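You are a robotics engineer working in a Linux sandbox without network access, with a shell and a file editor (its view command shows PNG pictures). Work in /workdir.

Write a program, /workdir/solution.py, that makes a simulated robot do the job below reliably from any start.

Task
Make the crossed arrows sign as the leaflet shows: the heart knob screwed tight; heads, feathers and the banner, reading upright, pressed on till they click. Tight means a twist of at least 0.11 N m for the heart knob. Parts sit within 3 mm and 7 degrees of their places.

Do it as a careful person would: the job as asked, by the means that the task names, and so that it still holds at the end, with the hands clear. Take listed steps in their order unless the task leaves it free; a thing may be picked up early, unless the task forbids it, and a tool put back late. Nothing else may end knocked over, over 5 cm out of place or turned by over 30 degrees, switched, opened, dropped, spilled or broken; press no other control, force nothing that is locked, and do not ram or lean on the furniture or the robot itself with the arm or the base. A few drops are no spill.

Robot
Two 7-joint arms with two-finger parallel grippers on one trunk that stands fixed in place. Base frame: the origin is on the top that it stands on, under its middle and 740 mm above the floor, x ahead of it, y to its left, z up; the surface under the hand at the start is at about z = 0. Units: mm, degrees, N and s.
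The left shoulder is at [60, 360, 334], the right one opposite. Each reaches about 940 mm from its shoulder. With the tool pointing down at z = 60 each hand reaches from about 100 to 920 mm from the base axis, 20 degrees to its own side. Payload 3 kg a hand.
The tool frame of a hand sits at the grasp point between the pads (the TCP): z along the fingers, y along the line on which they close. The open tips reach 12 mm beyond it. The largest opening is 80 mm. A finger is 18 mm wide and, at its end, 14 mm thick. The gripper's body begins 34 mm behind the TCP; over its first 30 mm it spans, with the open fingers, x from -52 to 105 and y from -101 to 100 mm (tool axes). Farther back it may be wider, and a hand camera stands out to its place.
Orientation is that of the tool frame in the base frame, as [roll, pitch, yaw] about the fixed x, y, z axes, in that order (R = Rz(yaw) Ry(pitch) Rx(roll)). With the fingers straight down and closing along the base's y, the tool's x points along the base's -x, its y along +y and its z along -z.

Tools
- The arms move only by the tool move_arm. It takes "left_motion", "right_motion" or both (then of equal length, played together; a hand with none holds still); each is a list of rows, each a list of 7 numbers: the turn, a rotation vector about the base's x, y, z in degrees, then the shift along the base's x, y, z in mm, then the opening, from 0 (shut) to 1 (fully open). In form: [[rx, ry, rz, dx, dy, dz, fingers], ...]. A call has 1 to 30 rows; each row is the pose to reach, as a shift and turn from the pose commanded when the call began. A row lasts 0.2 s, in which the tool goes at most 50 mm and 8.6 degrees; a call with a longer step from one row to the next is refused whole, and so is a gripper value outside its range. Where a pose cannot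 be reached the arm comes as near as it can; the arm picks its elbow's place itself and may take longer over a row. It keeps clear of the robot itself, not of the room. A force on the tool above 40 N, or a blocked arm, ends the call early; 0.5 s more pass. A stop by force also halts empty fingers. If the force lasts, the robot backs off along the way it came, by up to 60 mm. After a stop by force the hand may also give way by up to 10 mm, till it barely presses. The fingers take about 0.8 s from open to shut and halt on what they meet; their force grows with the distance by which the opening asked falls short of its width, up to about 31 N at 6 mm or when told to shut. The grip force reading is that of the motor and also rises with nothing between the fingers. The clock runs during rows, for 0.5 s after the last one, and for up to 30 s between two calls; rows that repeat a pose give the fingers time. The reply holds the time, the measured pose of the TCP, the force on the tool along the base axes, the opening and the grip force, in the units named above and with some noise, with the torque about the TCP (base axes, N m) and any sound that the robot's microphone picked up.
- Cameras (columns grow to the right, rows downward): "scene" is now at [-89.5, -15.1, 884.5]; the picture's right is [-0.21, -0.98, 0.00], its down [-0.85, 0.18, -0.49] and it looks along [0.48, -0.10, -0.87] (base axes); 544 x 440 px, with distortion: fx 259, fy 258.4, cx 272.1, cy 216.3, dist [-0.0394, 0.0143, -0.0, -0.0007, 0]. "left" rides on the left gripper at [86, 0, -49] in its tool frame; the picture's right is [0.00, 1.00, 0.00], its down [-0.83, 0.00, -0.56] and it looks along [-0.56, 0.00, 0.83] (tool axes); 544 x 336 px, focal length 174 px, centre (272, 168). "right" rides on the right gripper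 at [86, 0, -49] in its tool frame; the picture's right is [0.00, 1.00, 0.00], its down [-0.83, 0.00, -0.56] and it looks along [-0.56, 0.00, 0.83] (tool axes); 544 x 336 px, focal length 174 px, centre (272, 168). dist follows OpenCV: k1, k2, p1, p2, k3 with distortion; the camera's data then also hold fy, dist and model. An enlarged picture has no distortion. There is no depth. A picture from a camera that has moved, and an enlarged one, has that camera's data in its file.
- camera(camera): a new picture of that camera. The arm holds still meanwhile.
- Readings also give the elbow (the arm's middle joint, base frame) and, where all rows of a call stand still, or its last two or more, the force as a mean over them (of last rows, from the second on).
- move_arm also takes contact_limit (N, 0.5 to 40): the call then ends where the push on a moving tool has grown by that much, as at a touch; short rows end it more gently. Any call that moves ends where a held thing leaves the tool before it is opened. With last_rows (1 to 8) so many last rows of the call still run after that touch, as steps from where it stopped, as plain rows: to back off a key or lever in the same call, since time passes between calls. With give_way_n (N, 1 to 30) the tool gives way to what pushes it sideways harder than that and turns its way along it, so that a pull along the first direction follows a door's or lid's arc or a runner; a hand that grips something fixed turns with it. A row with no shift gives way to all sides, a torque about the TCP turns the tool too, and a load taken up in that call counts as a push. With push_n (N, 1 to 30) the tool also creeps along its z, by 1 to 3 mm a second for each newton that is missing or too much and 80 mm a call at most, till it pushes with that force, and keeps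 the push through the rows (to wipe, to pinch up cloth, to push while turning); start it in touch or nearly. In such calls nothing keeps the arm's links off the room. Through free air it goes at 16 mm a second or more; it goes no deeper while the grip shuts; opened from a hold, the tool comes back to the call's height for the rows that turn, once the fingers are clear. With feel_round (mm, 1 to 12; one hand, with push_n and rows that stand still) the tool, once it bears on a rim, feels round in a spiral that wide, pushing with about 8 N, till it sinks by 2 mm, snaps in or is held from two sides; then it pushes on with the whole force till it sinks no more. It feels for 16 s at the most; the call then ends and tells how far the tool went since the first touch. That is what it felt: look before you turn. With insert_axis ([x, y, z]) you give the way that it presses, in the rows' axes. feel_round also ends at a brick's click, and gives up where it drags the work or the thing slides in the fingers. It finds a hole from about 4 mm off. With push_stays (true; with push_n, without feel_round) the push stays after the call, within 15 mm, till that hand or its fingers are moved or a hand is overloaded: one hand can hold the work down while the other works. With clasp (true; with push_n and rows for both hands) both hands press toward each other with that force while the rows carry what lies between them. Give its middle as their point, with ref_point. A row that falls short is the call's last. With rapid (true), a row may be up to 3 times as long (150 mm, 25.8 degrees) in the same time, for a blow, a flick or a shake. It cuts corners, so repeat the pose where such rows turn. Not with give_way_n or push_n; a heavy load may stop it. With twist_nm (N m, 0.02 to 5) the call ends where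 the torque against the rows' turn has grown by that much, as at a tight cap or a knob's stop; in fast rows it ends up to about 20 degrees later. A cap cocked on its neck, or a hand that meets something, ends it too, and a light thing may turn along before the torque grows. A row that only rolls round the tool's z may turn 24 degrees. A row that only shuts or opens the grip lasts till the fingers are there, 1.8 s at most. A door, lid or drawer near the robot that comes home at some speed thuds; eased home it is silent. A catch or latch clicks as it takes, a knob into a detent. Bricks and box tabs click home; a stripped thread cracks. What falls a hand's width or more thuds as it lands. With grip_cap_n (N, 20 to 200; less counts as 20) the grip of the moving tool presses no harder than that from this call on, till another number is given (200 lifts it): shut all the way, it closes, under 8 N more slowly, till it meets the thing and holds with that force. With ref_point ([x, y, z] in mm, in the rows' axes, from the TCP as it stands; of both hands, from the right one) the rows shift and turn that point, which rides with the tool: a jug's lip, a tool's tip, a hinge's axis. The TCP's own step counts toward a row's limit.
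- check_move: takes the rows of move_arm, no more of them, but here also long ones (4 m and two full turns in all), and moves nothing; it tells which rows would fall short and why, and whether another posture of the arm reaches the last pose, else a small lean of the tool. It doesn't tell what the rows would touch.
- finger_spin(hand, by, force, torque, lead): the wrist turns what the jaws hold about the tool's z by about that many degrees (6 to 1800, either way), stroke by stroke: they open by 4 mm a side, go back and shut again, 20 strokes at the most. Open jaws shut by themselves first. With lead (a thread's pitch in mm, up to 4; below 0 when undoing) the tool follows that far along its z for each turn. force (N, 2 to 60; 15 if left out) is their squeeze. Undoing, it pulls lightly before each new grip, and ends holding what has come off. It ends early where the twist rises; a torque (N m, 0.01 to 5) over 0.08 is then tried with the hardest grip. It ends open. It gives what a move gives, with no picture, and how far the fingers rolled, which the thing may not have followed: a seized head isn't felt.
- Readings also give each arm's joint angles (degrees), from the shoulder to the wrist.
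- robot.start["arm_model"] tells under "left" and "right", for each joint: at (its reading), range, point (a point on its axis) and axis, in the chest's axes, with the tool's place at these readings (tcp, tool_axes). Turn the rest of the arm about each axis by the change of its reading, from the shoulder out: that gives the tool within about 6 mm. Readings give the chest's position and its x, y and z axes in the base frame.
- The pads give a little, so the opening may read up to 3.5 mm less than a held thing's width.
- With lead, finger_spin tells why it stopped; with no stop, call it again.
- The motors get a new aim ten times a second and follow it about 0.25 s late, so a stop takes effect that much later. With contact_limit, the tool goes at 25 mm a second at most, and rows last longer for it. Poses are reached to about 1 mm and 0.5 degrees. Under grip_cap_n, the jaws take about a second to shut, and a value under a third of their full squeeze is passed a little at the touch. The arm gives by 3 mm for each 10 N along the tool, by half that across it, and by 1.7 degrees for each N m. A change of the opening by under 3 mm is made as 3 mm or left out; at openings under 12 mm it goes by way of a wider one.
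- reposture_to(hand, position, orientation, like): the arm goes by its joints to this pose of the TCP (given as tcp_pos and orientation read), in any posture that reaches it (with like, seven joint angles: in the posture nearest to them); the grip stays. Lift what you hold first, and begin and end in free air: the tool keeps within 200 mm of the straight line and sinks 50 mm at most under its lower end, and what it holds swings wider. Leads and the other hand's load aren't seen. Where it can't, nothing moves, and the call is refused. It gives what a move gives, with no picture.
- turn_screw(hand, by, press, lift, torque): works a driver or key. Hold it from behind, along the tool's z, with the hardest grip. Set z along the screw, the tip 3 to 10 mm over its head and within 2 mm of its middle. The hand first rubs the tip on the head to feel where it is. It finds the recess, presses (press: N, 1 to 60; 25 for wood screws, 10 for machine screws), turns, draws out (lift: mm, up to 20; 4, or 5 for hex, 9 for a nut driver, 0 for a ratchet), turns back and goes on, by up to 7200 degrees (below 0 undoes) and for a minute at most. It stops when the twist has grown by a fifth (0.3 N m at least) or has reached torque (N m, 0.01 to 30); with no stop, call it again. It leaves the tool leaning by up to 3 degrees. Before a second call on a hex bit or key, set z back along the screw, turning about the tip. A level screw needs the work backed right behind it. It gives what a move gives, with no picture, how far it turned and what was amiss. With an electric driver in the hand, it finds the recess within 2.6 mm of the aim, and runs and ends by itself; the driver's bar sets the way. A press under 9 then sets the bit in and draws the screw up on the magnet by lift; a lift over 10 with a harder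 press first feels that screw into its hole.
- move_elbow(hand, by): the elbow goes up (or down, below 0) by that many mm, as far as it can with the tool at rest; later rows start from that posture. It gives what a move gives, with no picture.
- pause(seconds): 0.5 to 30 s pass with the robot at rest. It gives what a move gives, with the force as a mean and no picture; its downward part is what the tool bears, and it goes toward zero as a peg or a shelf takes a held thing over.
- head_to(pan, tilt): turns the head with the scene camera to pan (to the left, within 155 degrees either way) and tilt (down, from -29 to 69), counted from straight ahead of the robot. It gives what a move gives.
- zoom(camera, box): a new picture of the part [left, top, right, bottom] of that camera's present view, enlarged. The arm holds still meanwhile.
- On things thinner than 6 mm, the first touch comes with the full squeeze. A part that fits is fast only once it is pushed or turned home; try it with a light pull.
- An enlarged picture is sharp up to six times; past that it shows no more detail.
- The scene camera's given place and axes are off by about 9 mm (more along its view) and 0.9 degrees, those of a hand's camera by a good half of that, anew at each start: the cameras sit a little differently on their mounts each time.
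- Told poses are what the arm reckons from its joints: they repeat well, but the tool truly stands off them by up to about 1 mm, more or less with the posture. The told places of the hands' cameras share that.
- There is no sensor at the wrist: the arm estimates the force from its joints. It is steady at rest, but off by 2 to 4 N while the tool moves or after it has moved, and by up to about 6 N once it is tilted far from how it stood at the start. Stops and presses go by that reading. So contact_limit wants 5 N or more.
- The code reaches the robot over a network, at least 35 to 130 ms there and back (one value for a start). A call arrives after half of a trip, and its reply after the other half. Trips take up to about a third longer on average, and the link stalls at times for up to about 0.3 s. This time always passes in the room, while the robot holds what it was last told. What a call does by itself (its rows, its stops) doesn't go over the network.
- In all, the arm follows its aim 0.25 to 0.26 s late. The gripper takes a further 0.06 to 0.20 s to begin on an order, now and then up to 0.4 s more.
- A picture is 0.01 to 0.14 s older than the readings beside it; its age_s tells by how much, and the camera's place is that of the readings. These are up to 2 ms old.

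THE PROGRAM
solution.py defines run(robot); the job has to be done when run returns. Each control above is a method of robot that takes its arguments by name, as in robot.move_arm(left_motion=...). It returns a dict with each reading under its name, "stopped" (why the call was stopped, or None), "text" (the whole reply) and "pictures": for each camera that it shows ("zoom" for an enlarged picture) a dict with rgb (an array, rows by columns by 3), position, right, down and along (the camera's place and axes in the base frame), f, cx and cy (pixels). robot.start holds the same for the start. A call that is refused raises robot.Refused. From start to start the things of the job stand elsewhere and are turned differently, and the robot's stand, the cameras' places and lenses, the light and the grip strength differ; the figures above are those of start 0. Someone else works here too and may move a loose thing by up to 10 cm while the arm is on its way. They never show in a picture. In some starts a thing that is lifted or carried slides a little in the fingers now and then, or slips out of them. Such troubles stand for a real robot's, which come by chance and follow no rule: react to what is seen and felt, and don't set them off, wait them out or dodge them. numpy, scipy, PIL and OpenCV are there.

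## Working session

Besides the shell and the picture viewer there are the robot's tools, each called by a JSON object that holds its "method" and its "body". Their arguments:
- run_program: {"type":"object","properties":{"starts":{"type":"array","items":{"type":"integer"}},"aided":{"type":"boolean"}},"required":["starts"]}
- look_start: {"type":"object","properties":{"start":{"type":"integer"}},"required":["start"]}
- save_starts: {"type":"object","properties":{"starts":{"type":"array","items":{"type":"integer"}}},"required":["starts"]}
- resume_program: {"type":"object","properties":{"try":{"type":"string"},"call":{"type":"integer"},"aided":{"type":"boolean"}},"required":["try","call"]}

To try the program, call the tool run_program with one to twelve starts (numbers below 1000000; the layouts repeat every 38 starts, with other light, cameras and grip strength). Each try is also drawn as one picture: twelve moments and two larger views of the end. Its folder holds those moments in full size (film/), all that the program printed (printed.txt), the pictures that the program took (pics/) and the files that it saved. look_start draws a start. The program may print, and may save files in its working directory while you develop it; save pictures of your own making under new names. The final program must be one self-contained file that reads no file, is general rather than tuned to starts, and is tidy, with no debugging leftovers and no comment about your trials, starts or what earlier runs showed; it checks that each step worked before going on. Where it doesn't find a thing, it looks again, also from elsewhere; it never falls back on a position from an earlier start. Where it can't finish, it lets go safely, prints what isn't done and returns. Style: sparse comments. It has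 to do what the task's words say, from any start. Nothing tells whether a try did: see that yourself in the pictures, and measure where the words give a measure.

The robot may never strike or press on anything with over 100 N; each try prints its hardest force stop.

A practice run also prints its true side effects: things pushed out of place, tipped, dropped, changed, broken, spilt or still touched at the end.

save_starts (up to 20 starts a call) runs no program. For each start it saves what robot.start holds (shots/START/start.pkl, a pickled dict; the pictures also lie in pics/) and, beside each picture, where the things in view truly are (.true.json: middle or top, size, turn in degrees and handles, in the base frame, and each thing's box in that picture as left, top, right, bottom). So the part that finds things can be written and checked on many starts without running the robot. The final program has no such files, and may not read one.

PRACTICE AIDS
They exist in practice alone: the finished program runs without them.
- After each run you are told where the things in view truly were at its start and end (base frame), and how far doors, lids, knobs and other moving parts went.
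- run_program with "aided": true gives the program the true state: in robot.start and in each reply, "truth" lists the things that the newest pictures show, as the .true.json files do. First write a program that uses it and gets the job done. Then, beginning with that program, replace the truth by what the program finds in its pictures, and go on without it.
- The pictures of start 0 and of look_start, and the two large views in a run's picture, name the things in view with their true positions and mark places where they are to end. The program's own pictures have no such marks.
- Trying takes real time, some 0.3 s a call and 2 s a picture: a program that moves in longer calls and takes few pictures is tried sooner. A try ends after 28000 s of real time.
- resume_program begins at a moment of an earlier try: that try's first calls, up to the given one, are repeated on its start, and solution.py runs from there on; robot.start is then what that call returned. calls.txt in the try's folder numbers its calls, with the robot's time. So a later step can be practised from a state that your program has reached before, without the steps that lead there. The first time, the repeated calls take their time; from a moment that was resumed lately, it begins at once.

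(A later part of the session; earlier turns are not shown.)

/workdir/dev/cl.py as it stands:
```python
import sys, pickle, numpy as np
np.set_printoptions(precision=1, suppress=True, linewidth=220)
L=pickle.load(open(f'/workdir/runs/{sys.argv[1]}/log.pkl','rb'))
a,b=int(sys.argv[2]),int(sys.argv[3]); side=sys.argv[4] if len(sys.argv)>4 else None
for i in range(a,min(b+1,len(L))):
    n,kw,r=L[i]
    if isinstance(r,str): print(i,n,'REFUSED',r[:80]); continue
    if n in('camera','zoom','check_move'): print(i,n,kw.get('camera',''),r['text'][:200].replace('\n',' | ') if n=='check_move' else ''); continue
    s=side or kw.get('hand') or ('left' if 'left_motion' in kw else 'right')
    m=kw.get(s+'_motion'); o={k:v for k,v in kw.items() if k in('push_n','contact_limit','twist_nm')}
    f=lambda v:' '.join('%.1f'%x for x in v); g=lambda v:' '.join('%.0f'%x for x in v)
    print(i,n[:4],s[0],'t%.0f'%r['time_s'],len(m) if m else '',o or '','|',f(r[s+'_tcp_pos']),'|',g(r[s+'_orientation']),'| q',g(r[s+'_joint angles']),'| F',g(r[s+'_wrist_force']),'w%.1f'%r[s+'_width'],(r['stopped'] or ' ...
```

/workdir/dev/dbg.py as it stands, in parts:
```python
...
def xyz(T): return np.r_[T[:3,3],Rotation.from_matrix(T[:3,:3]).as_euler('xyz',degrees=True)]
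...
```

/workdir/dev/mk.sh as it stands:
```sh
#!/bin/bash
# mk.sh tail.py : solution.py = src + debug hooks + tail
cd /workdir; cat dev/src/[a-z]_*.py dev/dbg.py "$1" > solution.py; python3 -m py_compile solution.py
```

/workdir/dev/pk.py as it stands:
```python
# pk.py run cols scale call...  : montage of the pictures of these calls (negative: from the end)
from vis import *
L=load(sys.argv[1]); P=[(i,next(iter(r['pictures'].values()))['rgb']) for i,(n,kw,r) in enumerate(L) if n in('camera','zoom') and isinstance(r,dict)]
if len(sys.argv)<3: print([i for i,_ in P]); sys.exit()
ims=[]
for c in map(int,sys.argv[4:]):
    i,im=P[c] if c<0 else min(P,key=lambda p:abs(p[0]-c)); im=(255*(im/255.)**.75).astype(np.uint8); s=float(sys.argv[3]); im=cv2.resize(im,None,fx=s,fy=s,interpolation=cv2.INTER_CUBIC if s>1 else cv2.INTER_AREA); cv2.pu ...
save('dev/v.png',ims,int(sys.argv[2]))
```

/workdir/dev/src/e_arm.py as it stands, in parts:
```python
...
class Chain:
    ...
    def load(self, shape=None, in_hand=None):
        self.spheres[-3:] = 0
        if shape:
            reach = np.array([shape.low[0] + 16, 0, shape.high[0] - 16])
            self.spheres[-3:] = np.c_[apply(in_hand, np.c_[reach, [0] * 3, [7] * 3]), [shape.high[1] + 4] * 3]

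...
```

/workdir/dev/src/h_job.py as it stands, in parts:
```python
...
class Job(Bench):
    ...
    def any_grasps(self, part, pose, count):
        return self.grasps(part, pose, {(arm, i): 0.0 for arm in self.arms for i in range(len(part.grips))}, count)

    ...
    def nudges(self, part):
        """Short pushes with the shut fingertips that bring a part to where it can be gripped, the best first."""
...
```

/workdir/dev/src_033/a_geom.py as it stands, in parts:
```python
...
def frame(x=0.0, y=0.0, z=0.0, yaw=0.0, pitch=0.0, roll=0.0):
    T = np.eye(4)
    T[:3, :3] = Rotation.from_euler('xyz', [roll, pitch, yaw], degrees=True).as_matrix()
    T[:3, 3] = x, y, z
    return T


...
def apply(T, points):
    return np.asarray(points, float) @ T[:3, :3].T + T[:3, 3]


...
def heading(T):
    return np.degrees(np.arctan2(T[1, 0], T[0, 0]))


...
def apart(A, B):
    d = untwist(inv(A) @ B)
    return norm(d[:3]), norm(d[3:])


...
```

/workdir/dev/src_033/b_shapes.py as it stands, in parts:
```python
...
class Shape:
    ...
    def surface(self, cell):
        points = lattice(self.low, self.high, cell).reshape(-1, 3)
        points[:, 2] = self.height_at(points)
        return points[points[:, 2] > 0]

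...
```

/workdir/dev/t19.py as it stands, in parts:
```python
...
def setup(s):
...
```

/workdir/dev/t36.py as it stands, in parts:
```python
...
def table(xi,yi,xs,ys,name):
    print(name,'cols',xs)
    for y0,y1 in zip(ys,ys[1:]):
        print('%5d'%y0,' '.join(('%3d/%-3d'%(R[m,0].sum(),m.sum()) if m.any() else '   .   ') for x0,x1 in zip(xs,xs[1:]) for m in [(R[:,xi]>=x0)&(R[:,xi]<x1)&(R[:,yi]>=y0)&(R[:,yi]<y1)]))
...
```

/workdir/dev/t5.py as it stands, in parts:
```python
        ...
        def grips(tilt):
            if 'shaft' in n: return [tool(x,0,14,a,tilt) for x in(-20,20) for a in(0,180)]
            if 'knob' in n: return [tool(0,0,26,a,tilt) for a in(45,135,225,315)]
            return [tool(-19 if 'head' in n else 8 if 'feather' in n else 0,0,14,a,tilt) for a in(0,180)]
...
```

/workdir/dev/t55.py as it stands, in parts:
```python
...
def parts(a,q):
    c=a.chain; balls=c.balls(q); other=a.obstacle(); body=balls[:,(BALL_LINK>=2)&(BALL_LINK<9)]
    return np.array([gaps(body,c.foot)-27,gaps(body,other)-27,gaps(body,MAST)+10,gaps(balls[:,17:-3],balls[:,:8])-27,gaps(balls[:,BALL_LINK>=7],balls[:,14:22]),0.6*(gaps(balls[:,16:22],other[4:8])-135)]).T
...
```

```bash
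cd /workdir/dev; cat > t64.py <<'EOF'
from t19 import *
b,T=setup(13); G=b.room.GRID; b.room.table[:]=(G[...,0]>0)&(G[...,0]<520)&(G[...,1]>-900)&(G[...,1]<500)
for a in b.arms: b.room.table&=norm(G[...,:2]-a.base,axis=-1)>78
b.sign.pose=frame(400,0)
rng=np.random.default_rng(int(sys.argv[1])); 
for n in range(int(sys.argv[2])):
    p=b.parts[rng.choice([2,3,3,5,7,0])]; a=b.arms[int(rng.random()<.3)]
    for _ in range(500):
        r,be=rng.uniform(120,175),rng.uniform(-95,95)
        if a.side=='left': be=rng.uniform(-95,-10)
        p.pose=frame(*(a.base+r*np.array([np.cos(np.radians(be)),np.sin(np.radians(be))])),0,rng.uniform(-180,180))
        P=apply(p.pose,p.shape.surface(3))
        if norm(P[:,:2]-a.base,axis=1).min()>100 and P[:,0].min()>20: break
    A=b.any_grasps(p,p.pose,2); s=[(round(c,1),x.side[0],p.grips[i].tilt) for c,x,i in A]
    if not A: s='NUDGE %s'%[(round(c,1),x.side[0],be_) for c,x,be_,w in b.nudges(p)[:1]]
    print(p.name,a.side[0],round(r),round(be),round(heading(p.pose)),str(s).replace('np.float64',''),flush=True)
EOF
(python3 t64.py 1 30 > /tmp/o1.txt 2>&1 &) ; python3 t64.py 2 30 > /tmp/o2.txt; sleep 15; cat /tmp/o1.txt /tmp/o2.txt | sort | grep -v "\[((\?[0-3]\.[0-9]"; cat /tmp/o1.txt /tmp/o2.txt | wc -l
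```

```text
banner l 136 -68 28 NUDGE [((12.4), 'r', 30)]
banner l 141 -36 -116 NUDGE [((10.3), 'r', 210)]
banner l 155 -51 34 NUDGE [((10.3), 'r', 30)]
banner l 156 -82 6 NUDGE [((13.7), 'r', 270)]
banner l 162 -24 -157 [((5.0), 'r', -10), ((5.2), 'l', -10)]
banner r 123 27 127 NUDGE []
banner r 126 25 -43 NUDGE [((16.4), 'r', 270)]
banner r 139 8 -109 [((8.3), 'r', 45)]
banner r 142 -58 -118 [((6.8), 'r', 45), ((7.1), 'r', -10)]
banner r 145 -25 -140 [((7.8), 'r', 45)]
banner r 148 -73 44 [((8.8), 'r', 30)]
banner r 163 -59 109 [((4.8), 'r', -10), ((5.4), 'r', -10)]
banner r 173 -66 -6 [((5.1), 'r', -10), ((5.7), 'r', 15)]
heart knob r 135 -46 -28 [((5.8), 'r', 45), ((5.9), 'r', -10)]
heart knob r 144 70 48 [((5.0), 'l', -27), ((5.2), 'l', -27)]
heart knob r 144 75 41 [((4.4), 'l', -27), ((5.1), 'l', -27)]
heart knob r 145 -70 -35 [((5.5), 'r', 45), ((5.5), 'r', 45)]
heart knob r 150 -32 104 [((5.4), 'r', 45), ((5.5), 'r', 45)]
heart knob r 158 -31 8 [((5.3), 'r', 45), ((5.3), 'r', 45)]
white feather l 136 -28 -175 [((4.4), 'r', -20), ((4.7), 'r', -27)]
white feather r 125 -47 43 NUDGE []
white feather r 134 65 3 [((9.8), 'r', 45)]
white feather r 166 -17 18 [((4.9), 'r', -10), ((4.9), 'l', -27)]
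white feather r 172 -57 176 [((4.8), 'r', -10), ((5.1), 'r', -10)]
white head r 128 85 -68 [((6.6), 'l', -27), ((7.0), 'r', -10)]
white head r 132 36 20 NUDGE [((13.1), 'r', 120)]
white head r 133 27 -50 [((8.5), 'r', 45), ((8.7), 'r', 45)]
white head r 138 -86 -40 [((5.9), 'r', -10), ((9.8), 'r', -10)]
white head r 140 27 -43 [((5.7), 'l', -27), ((6.6), 'r', 45)]
white head r 142 90 38 [((4.5), 'l', -27), ((6.0), 'l', -20)]
white head r 147 23 1 [((4.8), 'l', -27), ((6.4), 'r', 45)]
white head r 165 -73 168 [((4.8), 'r', -10), ((4.9), 'r', -10)]
white head r 171 -6 70 [((4.7), 'l', -27), ((4.8), 'r', -10)]
white shaft r 133 65 -40 [((5.2), 'l', -20), ((5.5), 'l', -27)]
white shaft r 144 -38 41 [((6.6), 'l', -27), ((7.1), 'l', 45)]
white shaft r 145 16 122 [((5.5), 'l', -27), ((5.9), 'l', -20)]
white shaft r 147 -55 -132 [((6.6), 'r', -10), ((7.1), 'r', -10)]
60
```

```bash
cd /workdir; cat dev/x10.py; cat > dev/x11.py <<'EOF'

_plan, _forced = Job.plan, set()
def _p(self, part, seats):
    if part.name in ('white shaft', 'heart knob', 'brown head', 'white feather', 'banner') and part.name not in _forced:
        if part.doubts['nudges'] and any(arm.calibrated for arm in self.arms) and getattr(self, 'slid', None) is part or part.doubts['nudges'] > 3: _forced.add(part.name)
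        else: return None
    return _plan(self, part, seats)
Job.plan = _p
_nudge = Job.nudge
def _n(self, part):
    before = part.pose
    _nudge(self, part)
    print('   NUDGED', part.name, xyz(inv(before) @ part.pose))
    if apart(before, part.pose)[0] > 8: self.slid = part
Job.nudge = _n
EOF
cat dev/x8.py >> dev/x11.py; dev/mk.sh dev/x11.py
```

```text
import sys as _sys, io as _io
_run = run
def run(robot):
    robot=Spy(robot); out=_sys.stdout; buf=_io.StringIO(); _sys.stdout=buf; t0=_tm.process_time()
    try: _run(robot)
    except Exception: _tb.print_exc(limit=-4,file=buf)
    _sys.stdout=out; t=buf.getvalue(); open('trace.txt','w').write(t); print(t.splitlines()[-1][:100],'setbacks',t.count('Setback'),'calls',robot.n,'cpu %.0f'%(_tm.process_time()-t0))
    dump()
_line_up = Job.line_up; _rng = np.random.default_rng(); _dropped = set()
def line_up(self):
    arm, part, _ = self.held
    if part.name not in _dropped:
        _dropped.add(part.name)
        for _ in range(20):
            goal = part.goal() @ frame(*_rng.uniform(-45, 45, 2), 0, _rng.uniform(-25, 25))
            T = flat(goal, CARRY) @ inv(self.in_hand)
            if arm.ease(T) < 4: break
        arm.carry(T); arm.grip(70); arm.grip(0); print('DROP', part.name, xyz(inv(self.sign.pose) @ goal))
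        arm.picture(); t = [v for k, v in self.robot.truth.items() if all(w in k for w in part.name.split())]
        print('   truth', [(v['centre'], v.get('yaw'), v.get('tilt')) for v in t])
        self.check_grip()
    return _line_up(self)
Job.line_up = line_up
```

{"method": "run_program", "body": {"starts": [89,91,87]}}

```text
start 89: the program ran to its end; ended at 878 s after 495 calls; force stops 1, the hardest at 53 N; side effects: none; picture: runs/035_start89/film.png
truly, at the start (base frame, mm): round sign middle [360.0, 11.0, 21.0], turned 3.0 degrees; white arrow shaft middle [411.0, 220.0, 12.0], turned 11.0 degrees; brown arrow shaft middle [361.0, -223.0, 12.0], turned 151.0 degrees; white arrow head middle [177.0, 34.0, 5.0], turned 169.0 degrees; white arrow feather middle [111.0, 158.0, 5.0], turned -116.0 degrees; brown arrow head middle [179.0, 286.0, 5.0], turned -70.0 degrees; brown arrow feather middle [344.0, -356.0, 5.0], turned 145.0 degrees; heart knob middle [150.0, -103.0, 13.0], turned -51.0 degrees; word banner middle [467.0, -351.0, 5.0], turned -62.0 degrees; leaflet middle [632.0, -15.0, 133.0], turned -90.0 degrees; light switch rocker middle [734.0, -450.0, 453.0], turned to 7.0 degrees (shut -7.0, open 7.0)
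truly, at the end (base frame, mm): round sign middle [362.0, 9.0, 21.0], turned 1.0 degrees; white arrow shaft middle [362.0, 9.0, 29.0], turned 46.0 degrees; brown arrow shaft middle [362.0, 9.0, 29.0], turned 136.0 degrees; white arrow head middle [428.0, 78.0, 37.0], turned 46.0 degrees; white arrow feather middle [111.0, 158.0, 5.0], turned -116.0 degrees; brown arrow head middle [176.0, 334.0, 5.0], turned -44.0 degrees; brown arrow feather middle [344.0, -356.0, 5.0], turned 145.0 degrees; heart knob middle [362.0, 7.0, 45.0], turned 2.0 degrees; word banner middle [467.0, -351.0, 5.0], turned -62.0 degrees; red short wedge block middle [421.0, 433.0, 9.0], turned -3.0 degrees; pink long wedge block middle [428.0, 506.0, 9.0], turned 4.0 degrees; pink slim slant block middle [283.0, 431.0, 9.0], turned 4.0 degrees; red square block middle [283.0, 504.0, 9.0], turned -178.0 degrees; white square block middle [428.0, 577.0, 9.0], turned -176.0 degrees; teal wide slant block middle [283.0, 577.0, 9.0], turned -176.0 degrees
truly, parts that move: light switch rocker turns from -7 (shut) to 7 (open) degrees: 7 at the start, 7 to 7 on the way, 7 at the end
Not done: brown head, white feather, brown feather, banner. setbacks 12 calls 495 cpu 350

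start 91: the program ran to its end; ended at 1082 s after 737 calls; force stops 0; side effects: none; picture: runs/035_start91/film.png
truly, at the start (base frame, mm): round sign middle [356.0, -336.0, 21.0], turned -88.0 degrees; white arrow shaft middle [294.0, -138.0, 12.0], turned -14.0 degrees; brown arrow shaft middle [234.0, -719.0, 12.0], turned -18.0 degrees; white arrow feather middle [335.0, 6.0, 5.0], turned -129.0 degrees; brown arrow head middle [226.0, -51.0, 5.0], turned 49.0 degrees; brown arrow feather middle [300.0, -616.0, 5.0], turned 7.0 degrees; heart knob middle [438.0, -560.0, 13.0], turned 3.0 degrees; word banner middle [551.0, -656.0, 5.0], turned -106.0 degrees; leaflet middle [618.0, -341.0, 133.0], turned -88.0 degrees; red short wedge block middle [421.0, 133.0, 9.0], turned -3.0 degrees; light switch rocker middle [734.0, -750.0, 453.0], turned to 7.0 degrees (shut -7.0, open 7.0); pink long wedge block middle [428.0, 206.0, 9.0], turned 4.0 degrees
truly, at the end (base frame, mm): round sign middle [363.0, -340.0, 21.0], turned -87.0 degrees; white arrow shaft middle [363.0, -339.0, 29.0], turned -42.0 degrees; brown arrow shaft middle [363.0, -340.0, 29.0], turned 48.0 degrees; white arrow head middle [433.0, -404.0, 37.0], turned -43.0 degrees; white arrow feather middle [300.0, -282.0, 37.0], turned -42.0 degrees; brown arrow head middle [427.0, -269.0, 37.0], turned 48.0 degrees; brown arrow feather middle [306.0, -403.0, 37.0], turned 48.0 degrees; heart knob middle [361.0, -340.0, 45.0], turned -90.0 degrees; word banner middle [271.0, -344.0, 23.0], turned -88.0 degrees; quilt frame middle [358.0, 455.0, 18.0], turned -90.0 degrees; leaflet middle [632.0, 455.0, 133.0], turned -90.0 degrees; white square block middle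 [428.0, 277.0, 9.0], turned -176.0 degrees; pink long wedge block middle [428.0, 631.0, 9.0], turned 177.0 degrees; teal wide slant block middle [283.0, 277.0, 9.0], turned -176.0 degrees
truly, parts that move: light switch rocker turns from -7 (shut) to 7 (open) degrees: 7 at the start, 7 to 7 on the way, 7 at the end
The sign is finished. setbacks 0 calls 737 cpu 289

start 87: the program ran to its end; ended at 1550 s after 922 calls; force stops 0; side effects: none; picture: runs/035_start87/film.png
truly, at the start (base frame, mm): round sign middle [339.0, -441.0, 21.0], turned -87.0 degrees; white arrow shaft middle [438.0, -181.0, 12.0], turned -95.0 degrees; brown arrow shaft middle [281.0, -634.0, 12.0], turned 24.0 degrees; white arrow head middle [420.0, -745.0, 5.0], turned 146.0 degrees; white arrow feather middle [100.0, -176.0, 5.0], turned -175.0 degrees; brown arrow head middle [278.0, -123.0, 5.0], turned -45.0 degrees; brown arrow feather middle [521.0, -767.0, 5.0], turned -167.0 degrees; word banner middle [475.0, -646.0, 5.0], turned 64.0 degrees; red short wedge block middle [422.0, 33.0, 9.0], turned -3.0 degrees; leaflet middle [607.0, -287.0, 133.0], turned -87.0 degrees; pink long wedge block middle [428.0, 106.0, 9.0], turned 4.0 degrees; white square block middle [428.0, 177.0, 9.0], turned -176.0 degrees; pink slim slant block middle [283.0, 31.0, 9.0], turned 4.0 degrees; red square block middle [283.0, 104.0, 9.0], turned -178.0 degrees; teal wide slant block middle [283.0, 177.0, 9.0], turned -176.0 degrees; leaflet middle [632.0, 355.0, 133.0], turned -90.0 degrees
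truly, at the end (base frame, mm): round sign middle [337.0, -441.0, 21.0], turned -87.0 degrees; white arrow shaft middle [337.0, -440.0, 30.0], turned -42.0 degrees; brown arrow shaft middle [274.0, -619.0, 8.0], turned 26.0 degrees; white arrow head middle [420.0, -745.0, 5.0], turned 146.0 degrees; white arrow feather middle [100.0, -176.0, 5.0], turned -175.0 degrees; brown arrow head middle [278.0, -123.0, 5.0], turned -45.0 degrees; brown arrow feather middle [521.0, -767.0, 5.0], turned -167.0 degrees; heart knob middle [117.0, -681.0, 13.0], turned -101.0 degrees; word banner middle [475.0, -646.0, 5.0], turned 64.0 degrees; quilt frame middle [358.0, 355.0, 18.0], turned -90.0 degrees; pink long wedge block middle [428.0, 531.0, 9.0], turned 177.0 degrees; leaflet middle [632.0, 355.0, 133.0], turned -90.0 degrees; pink slim slant block middle [428.0, 606.0, 9.0], turned 177.0 degrees; red short wedge block middle [276.0, 604.0, 9.0], turned -178.0 degrees
truly, parts that move: light switch rocker turns from -7 (shut) to 7 (open) degrees: 7 at the start, 7 to 7 on the way, 7 at the end
Not done: brown shaft, heart knob, white head, brown head, white feather, brown feather, banner. setbacks 12 calls 922 cpu 726
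```

```bash
cd /workdir; for s in 89 91 87; do echo "#### $s"; grep "NUDGED\|slid\|turned\|lifted\|Setback\|STOP\|^==" runs/035_start$s/trace.txt | sed 's/  */ /g' | cut -c1-130 | uniq -c | sed 's/^ *1 //' | head -34; done
```

```text
#### 89
== white shaft call 12
 slid white shaft [396.5 195.6 0. 0. 0. 11.7] [ 1.6 -1.7 -0.4]
 NUDGED white shaft [-1.8 -5.3 0. 0. 0. 0.3]
 slid white shaft [411.5 245.5 0. 0. 0. 11.9] [ 0.5 -0.8 0. ]
 NUDGED white shaft [ 3.1 25.2 0. 0. 0. -1.6]
== brown shaft call 99
== heart knob call 138
 slid heart knob [ 178.5 -116.8 0. 0. 0. -51.1] [ 0.8 -1.1 0.2]
 NUDGED heart knob [ 21.5 5.8 0. 0. 0. -21.8]
== white head call 342
== brown head call 385
 slid brown head [193.5 311.9 0. 0. 0. -70.2] [ 1.7 -2.2 0.6]
 NUDGED brown head [-14.7 16.6 0. 0. 0. 13.7]
 STOP 448 move_arm stopped in row 1 (right hand): the force on the tool passed its limit at 53 N (the readings are from after the 
Setback: the brown head is not held as it should be.
     11 Setback: the brown head is out of reach.
#### 91
== white shaft call 16
 slid white shaft [ 264.8 -138.2 0. 0. 0. -13.9] [0.7 1.8 1.2]
 NUDGED white shaft [-0.2 -0.3 0. 0. 0. -0.8]
 slid white shaft [ 278.5 -165.2 0. 0. 0. -14.8] [-0.3 0.6 -0.2]
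 NUDGED white shaft [ -2.9 -25.3 0. 0. 0. -5.6]
== brown shaft call 103
== heart knob call 173
 slid heart knob [ 452.9 -532.9 0. 0. 0. 2.8] [-0.1 -1.7 2.6]
 NUDGED heart knob [13.1 23.5 0. 0. 0. 14.5]
== white head call 383
== brown head call 438
 slid brown head [211.8 -77.5 0. 0. 0. 49.2] [ 0.8 -0.5 1.3]
 NUDGED brown head [-26.4 -1.3 0. 0. 0. -9.5]
== white feather call 497
 slid white feather [ 335.7 -24.1 0. 0. 0. -129.1] [-0.4 2.1 -0.2]
 NUDGED white feather [ 8.6 10.7 0. 0. 0. -12.3]
== brown feather call 564
 lifted [ 0.7 0.5 -3.9] 5.599999999999994 42.4 5
 turned -120 -120 True [-1.6 0.2 0. 0. 0. -0.1] knob was -2.4
== banner call 634
 slid banner [ 565.2 -682.2 0. 0. 0. -106.1] [0.1 2. 0.5]
 NUDGED banner [ 9.2 15.3 0. 0. 0. -9.7]
 lifted [ 0.8 1. -5.1] 6.099999999999994 42.4 5
 turned 122 122 True [0.1 1.1 0. 0. 0. 0.1] knob was -2.3
#### 87
== white shaft call 16
 slid white shaft [ 407.9 -181.7 0. 0. 0. -94.4] [ 0.9 1. -0.1]
 NUDGED white shaft [ 1.5 -26.7 0. 0. 0. 4.8]
== brown shaft call 121
 STOP 135 move_arm stopped in row 6 (right hand): the held thing left the tool; the commanded pose is now the measured one
Setback: the right hand did not arrive (stopped in row 6 (right hand): the held thing left the tool; the commanded pose is now the
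      2 Setback: the brown shaft is nowhere to be seen.
Setback: the brown shaft no longer lies as it did.
      8 Setback: the brown shaft is nowhere to be seen.
```

```bash
cd /workdir; python3 dev/cl.py 035_start89 436 452 | grep -v "check" | cut -c1-130;  python3 dev/cl.py 035_start87 126 142 | grep -v "check" | cut -c1-130; grep -A14 "held thing left" runs/035_start87/trace.txt | sed 's/  */ /g' | cut -c1-100 | tail -12
```

```text
436 repo r t667   | 316.1 288.7 196.9 | -175 44 -41 | q 10 53 62 105 -3 31 -81 | F 2 -2 0 w0.0  
437 repo r t668   | 262.9 286.9 106.4 | 180 27 -30 | q 21 59 55 99 -26 43 -72 | F 1 -2 2 w0.0  
438 camera right 
439 zoom right 
440 move r t670 2  | 262.7 287.0 106.7 | 180 27 -30 | q 21 58 55 99 -26 43 -72 | F 1 -2 1 w51.7  
442 move r t672 5  | 200.7 308.8 44.3 | 180 27 -30 | q 30 64 50 97 -29 35 -68 | F 2 -1 2 w51.7  
443 zoom right 
445 move r t673 1  | 194.2 311.6 41.2 | 180 27 -30 | q 31 64 49 97 -29 35 -67 | F 4 -1 1 w51.7  
447 move r t678 18 {'contact_limit': 8} | 194.5 311.8 17.1 | 180 27 -30 | q 32 67 48 95 -30 34 -68 | F 1 -1 3 w51.7  
448 move r t679 2  | 197.0 312.2 23.0 | -180 27 -30 | q 32 66 48 96 -30 33 -68 | F 1 -1 3 w0.0 stopped in row 1 (right hand): the 
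449 move r t680 2  | 197.1 312.2 23.0 | -180 27 -30 | q 32 66 48 96 -30 33 -68 | F 0 -1 1 w52.1  
451 move r t682 5  | 196.8 311.8 44.8 | -180 27 -29 | q 31 64 50 97 -29 34 -67 | F 1 -0 -1 w52.1  
127 move r t196 4  | 331.0 -611.7 41.8 | 180 -0 -156 | q -28 14 -10 159 18 7 -80 | F -0 -1 2 w25.9  
128 zoom right 
130 move r t197 1  | 331.3 -611.5 38.5 | -180 -0 -156 | q -29 15 -9 159 19 7 -80 | F 1 0 0 w25.9  
132 move r t202 18 {'contact_limit': 8} | 330.3 -611.7 14.6 | 180 -0 -156 | q -34 20 -3 157 22 3 -83 | F -2 2 0 w25.9  
133 move r t203 2  | 330.4 -612.0 13.1 | 180 -0 -156 | q -34 21 -3 157 22 3 -83 | F -1 -0 -0 w15.3  
135 move r t205 7  | 330.3 -611.4 65.3 | 180 -0 -156 | q -24 9 -16 160 12 11 -75 | F -1 1 -1 w0.0 stopped in row 6 (right hand): t
136 move r t206 2  | 330.4 -611.5 65.2 | 180 -0 -156 | q -24 9 -16 160 12 11 -75 | F -1 0 -0 w25.9  
138 move r t208 5  | 330.0 -611.0 86.8 | 180 -0 -156 | q -22 4 -20 161 4 15 -70 | F 1 2 -1 w25.9  
140 move r t209 4  | 329.6 -611.6 155.0 | 180 -0 -156 | q -24 -11 -21 162 -9 29 -60 | F -0 1 -1 w25.9  
141 repo r t212   | 230.5 -708.8 99.5 | 178 -1 179 | q -15 6 -47 157 10 22 -70 | F -0 0 1 w25.9  
142 repo r t213   | 73.4 -816.5 142.1 | -164 -5 155 | q -2 22 -76 152 28 15 -78 | F -0 0 0 w25.9  
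 fit sign [-0.5 -0.6 0.2 0.1 0.1 -0.4] 0.84
 aslant brown shaft False 0.7
 aslant brown shaft False 0.7
 saw brown shaft [ 275.4 -621.6 0. 0. 0. 26. ] 0.85 0.38
 fit sign [1.4 0.2 0.3 0. 0.2 1.4] 0.67
 aslant brown shaft False 0.7
 aslant brown shaft False 0.7
 aslant brown shaft False 0.7
 saw brown shaft [ 276. -622.1 0. 0. 0. 25.8] 0.68 0.57
 fit sign [-0.8 -0.6 0.2 0. 0.1 -0.1] 0.86
 aslant brown shaft False 0.7
 aslant brown shaft False 0.7
```

```bash
cd /workdir; python3 dev/cl.py 035_start87 143 165 | grep "zoom\|camera" | tr '\n' ' '; python3 dev/pk.py 035_start89 2 1 443 439 ; cp dev/v.png /tmp/a.png; python3 - <<'EOF'
import pickle,cv2,numpy as np
L=pickle.load(open('/workdir/runs/035_start87/log.pkl','rb'))
ims=[cv2.imdecode(next(iter(r['pictures'].values()))['rgb'],1)[...,::-1] for n,k,r in L[143:175] if n=='zoom'][:2]
a=cv2.imread('/tmp/a.png'); b=np.hstack([cv2.resize(i,(544,336)) for i in ims])
cv2.imwrite('/workdir/dev/v.png',np.vstack([a[:336,:1088],b]))
EOF
```

```text
144 camera right  145 zoom right  146 zoom right  147 zoom right  150 camera right  151 zoom right  152 zoom right  153 zoom right  154 zoom right  156 camera right  157 zoom right  158 zoom right  159 zoom right  161 camera right  162 zoom right  163 zoom right  164 zoom right  165 zoom right  
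```

View /workdir/dev/v.png

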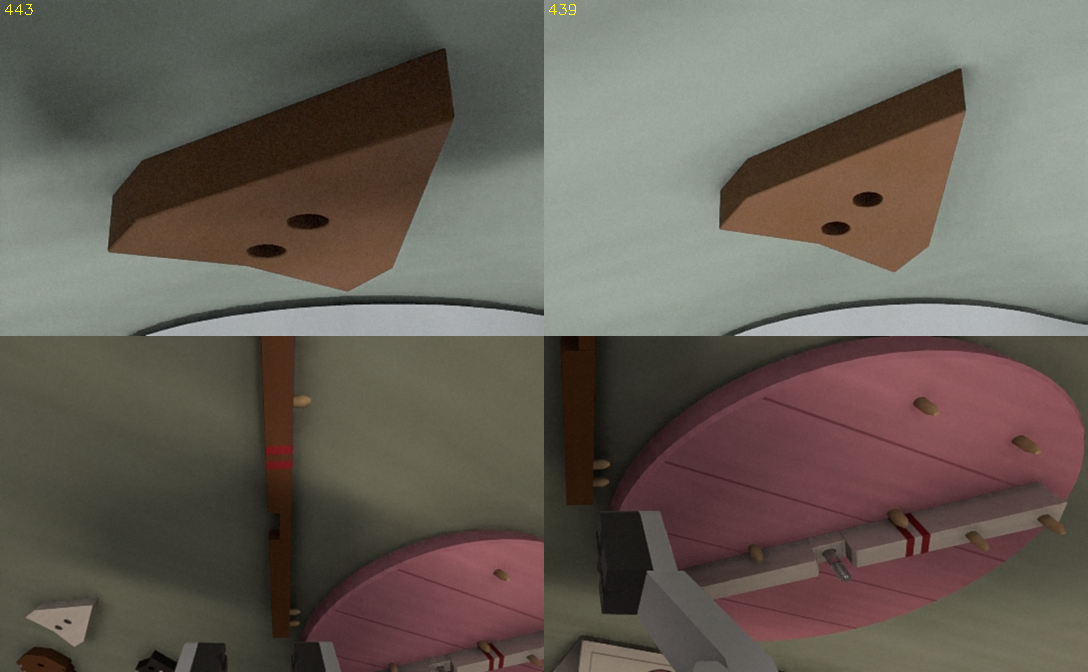

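```bash
cd /workdir; cat dev/t56.py | head -30; cd dev; python3 t56.py 2>&1 | tail -32 | cut -c1-170
```

```text
import pickle,glob,numpy as np
n=0
for d in sorted(glob.glob('/workdir/runs/0[23]*')):
    try: L=pickle.load(open(d+'/log.pkl','rb'))
    except Exception: continue
    w={'left':80,'right':80}; t0={}; p0={}
    for k,(name,kw,r) in enumerate(L):
        if not isinstance(r,dict) or 'left_width' not in r: continue
        for h in w:
            if r[h+'_finger_force']>15 and r[h+'_width']>5 and h not in t0: t0[h]=r['time_s']; p0[h]=np.array(r[h+'_tcp_pos']); n+=1
            if 'left the tool' in str(r.get('stopped')) and h in str(r['stopped']).split('):')[0]:
                print(d[-12:],k,name[:4],h,'w %.0f'%w[h],'after %.0f s'%(r['time_s']-t0.get(h,0)),'moved',(np.array(r[h+'_tcp_pos'])-p0.get(h,0)).round(),r.get('heard'))
            if r[h+'_finger_force']<5 or r[h+'_width']<3: t0.pop(h,None)
            w[h]=r[h+'_width']
print(n)
s/027_start3 44 move right w 15 after 2 s moved [-1.  0. 45.] None
/030_start44 168 repo right w 42 after 9 s moved [ 48. 334.  66.] None
/031_start66 88 move right w 15 after 2 s moved [ 0.  0. 46.] None
/031_start66 335 repo right w 44 after 10 s moved [-6. -9. -3.] None
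/031_start66 451 repo right w 44 after 4 s moved [ 7. -6. 66.] None
/032_start66 407 repo right w 44 after 5 s moved [ 75. 228.  66.] None
/033_start80 42 move left w 15 after 2 s moved [ 0. -0. 59.] None
/035_start87 135 move right w 15 after 2 s moved [-0.  1. 52.] None
651
```

```bash
cd /workdir; ls; ls dev dev/src; wc -l dev/src/*; cat dev/mk.sh; cat dev/x8.py; cat dev/ed.py
```

```text
__pycache__
dev
pics
runs
shots
solution.py
start0
dev:
cl.py
dbg.py
ed.py
fv.py
geo.py
kin0.py
lib0.py
m0.png
m1.png
m2.png
m2.py
m3.png
m3.py
mk.sh
mont.py
pk.py
pre0.py
replay.py
rp.py
sb.sh
src
src_030
src_032
src_033
survey.py
t1.py
t10.py
t11.py
t12.py
t13.py
t14.py
t15.py
t16.py
t17.py
t18.py
t19.py
t2.py
t20.py
t21.py
t22.py
t23.py
t24.py
t25.py
t26.py
t27.py
t28.py
t29.py
t3.py
t30.py
t31.py
t32.py
t33.py
t34.py
t35.py
t36.py
t37.py
t38.py
t39.py
t4.py
t40.py
t41.py
t42.py
t43.py
t44.py
t45.py
t46.py
t47.py
t48.py
t49.py
t5.py
t50.py
t51.py
t52.py
t53.py
t54.py
t55.py
t56.py
t57.py
t58.py
t59.py
t6.py
t60.py
t61.py
t62.py
t63.py
t64.py
t7.py
t8.py
t9.py
tr.sh
v.png
v2.png
vis.py
x1.py
x10.py
x11.py
x2.py
x3.py
x4.py
x5.py
x6.py
x7.py
x8.py
x9.py

dev/src:
a_geom.py
b_shapes.py
c_fit.py
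d_find.py
e_arm.py
f_drive.py
g_look.py
h_job.py
   105 dev/src/a_geom.py
   115 dev/src/b_shapes.py
   147 dev/src/c_fit.py
   126 dev/src/d_find.py
   172 dev/src/e_arm.py
   349 dev/src/f_drive.py
   280 dev/src/g_look.py
   712 dev/src/h_job.py
  2006 total
#!/bin/bash
# mk.sh tail.py : solution.py = src + debug hooks + tail
cd /workdir; cat dev/src/[a-z]_*.py dev/dbg.py "$1" > solution.py; python3 -m py_compile solution.py


import sys as _sys, io as _io
_run = run
def run(robot):
    robot=Spy(robot); out=_sys.stdout; buf=_io.StringIO(); _sys.stdout=buf; t0=_tm.process_time()
    try: _run(robot)
    except Exception: _tb.print_exc(limit=-4,file=buf)
    _sys.stdout=out; t=buf.getvalue(); open('trace.txt','w').write(t); print(t.splitlines()[-1][:100],'setbacks',t.count('Setback'),'calls',robot.n,'cpu %.0f'%(_tm.process_time()-t0))
    dump()
A='dev/src/a_geom.py'; B='dev/src/b_shapes.py'; C='dev/src/c_fit.py'; D='dev/src/d_find.py'; E='dev/src/e_arm.py'; F='dev/src/f_drive.py'; G='dev/src/g_look.py'; H='dev/src/h_job.py'
def sub(path, old, new):
    s=open(path).read()
    assert s.count(old)==1, (s.count(old), path, old[:70])
    open(path,'w').write(s.replace(old,new))
def cut(path, first, upto, new):
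    s=open(path).read()
    assert s.count(first)==1, (s.count(first), first)
    a=s.index(first); b=len(s) if upto is None else s.index(upto,a+1)
    open(path,'w').write(s[:a]+new+s[b:])
```

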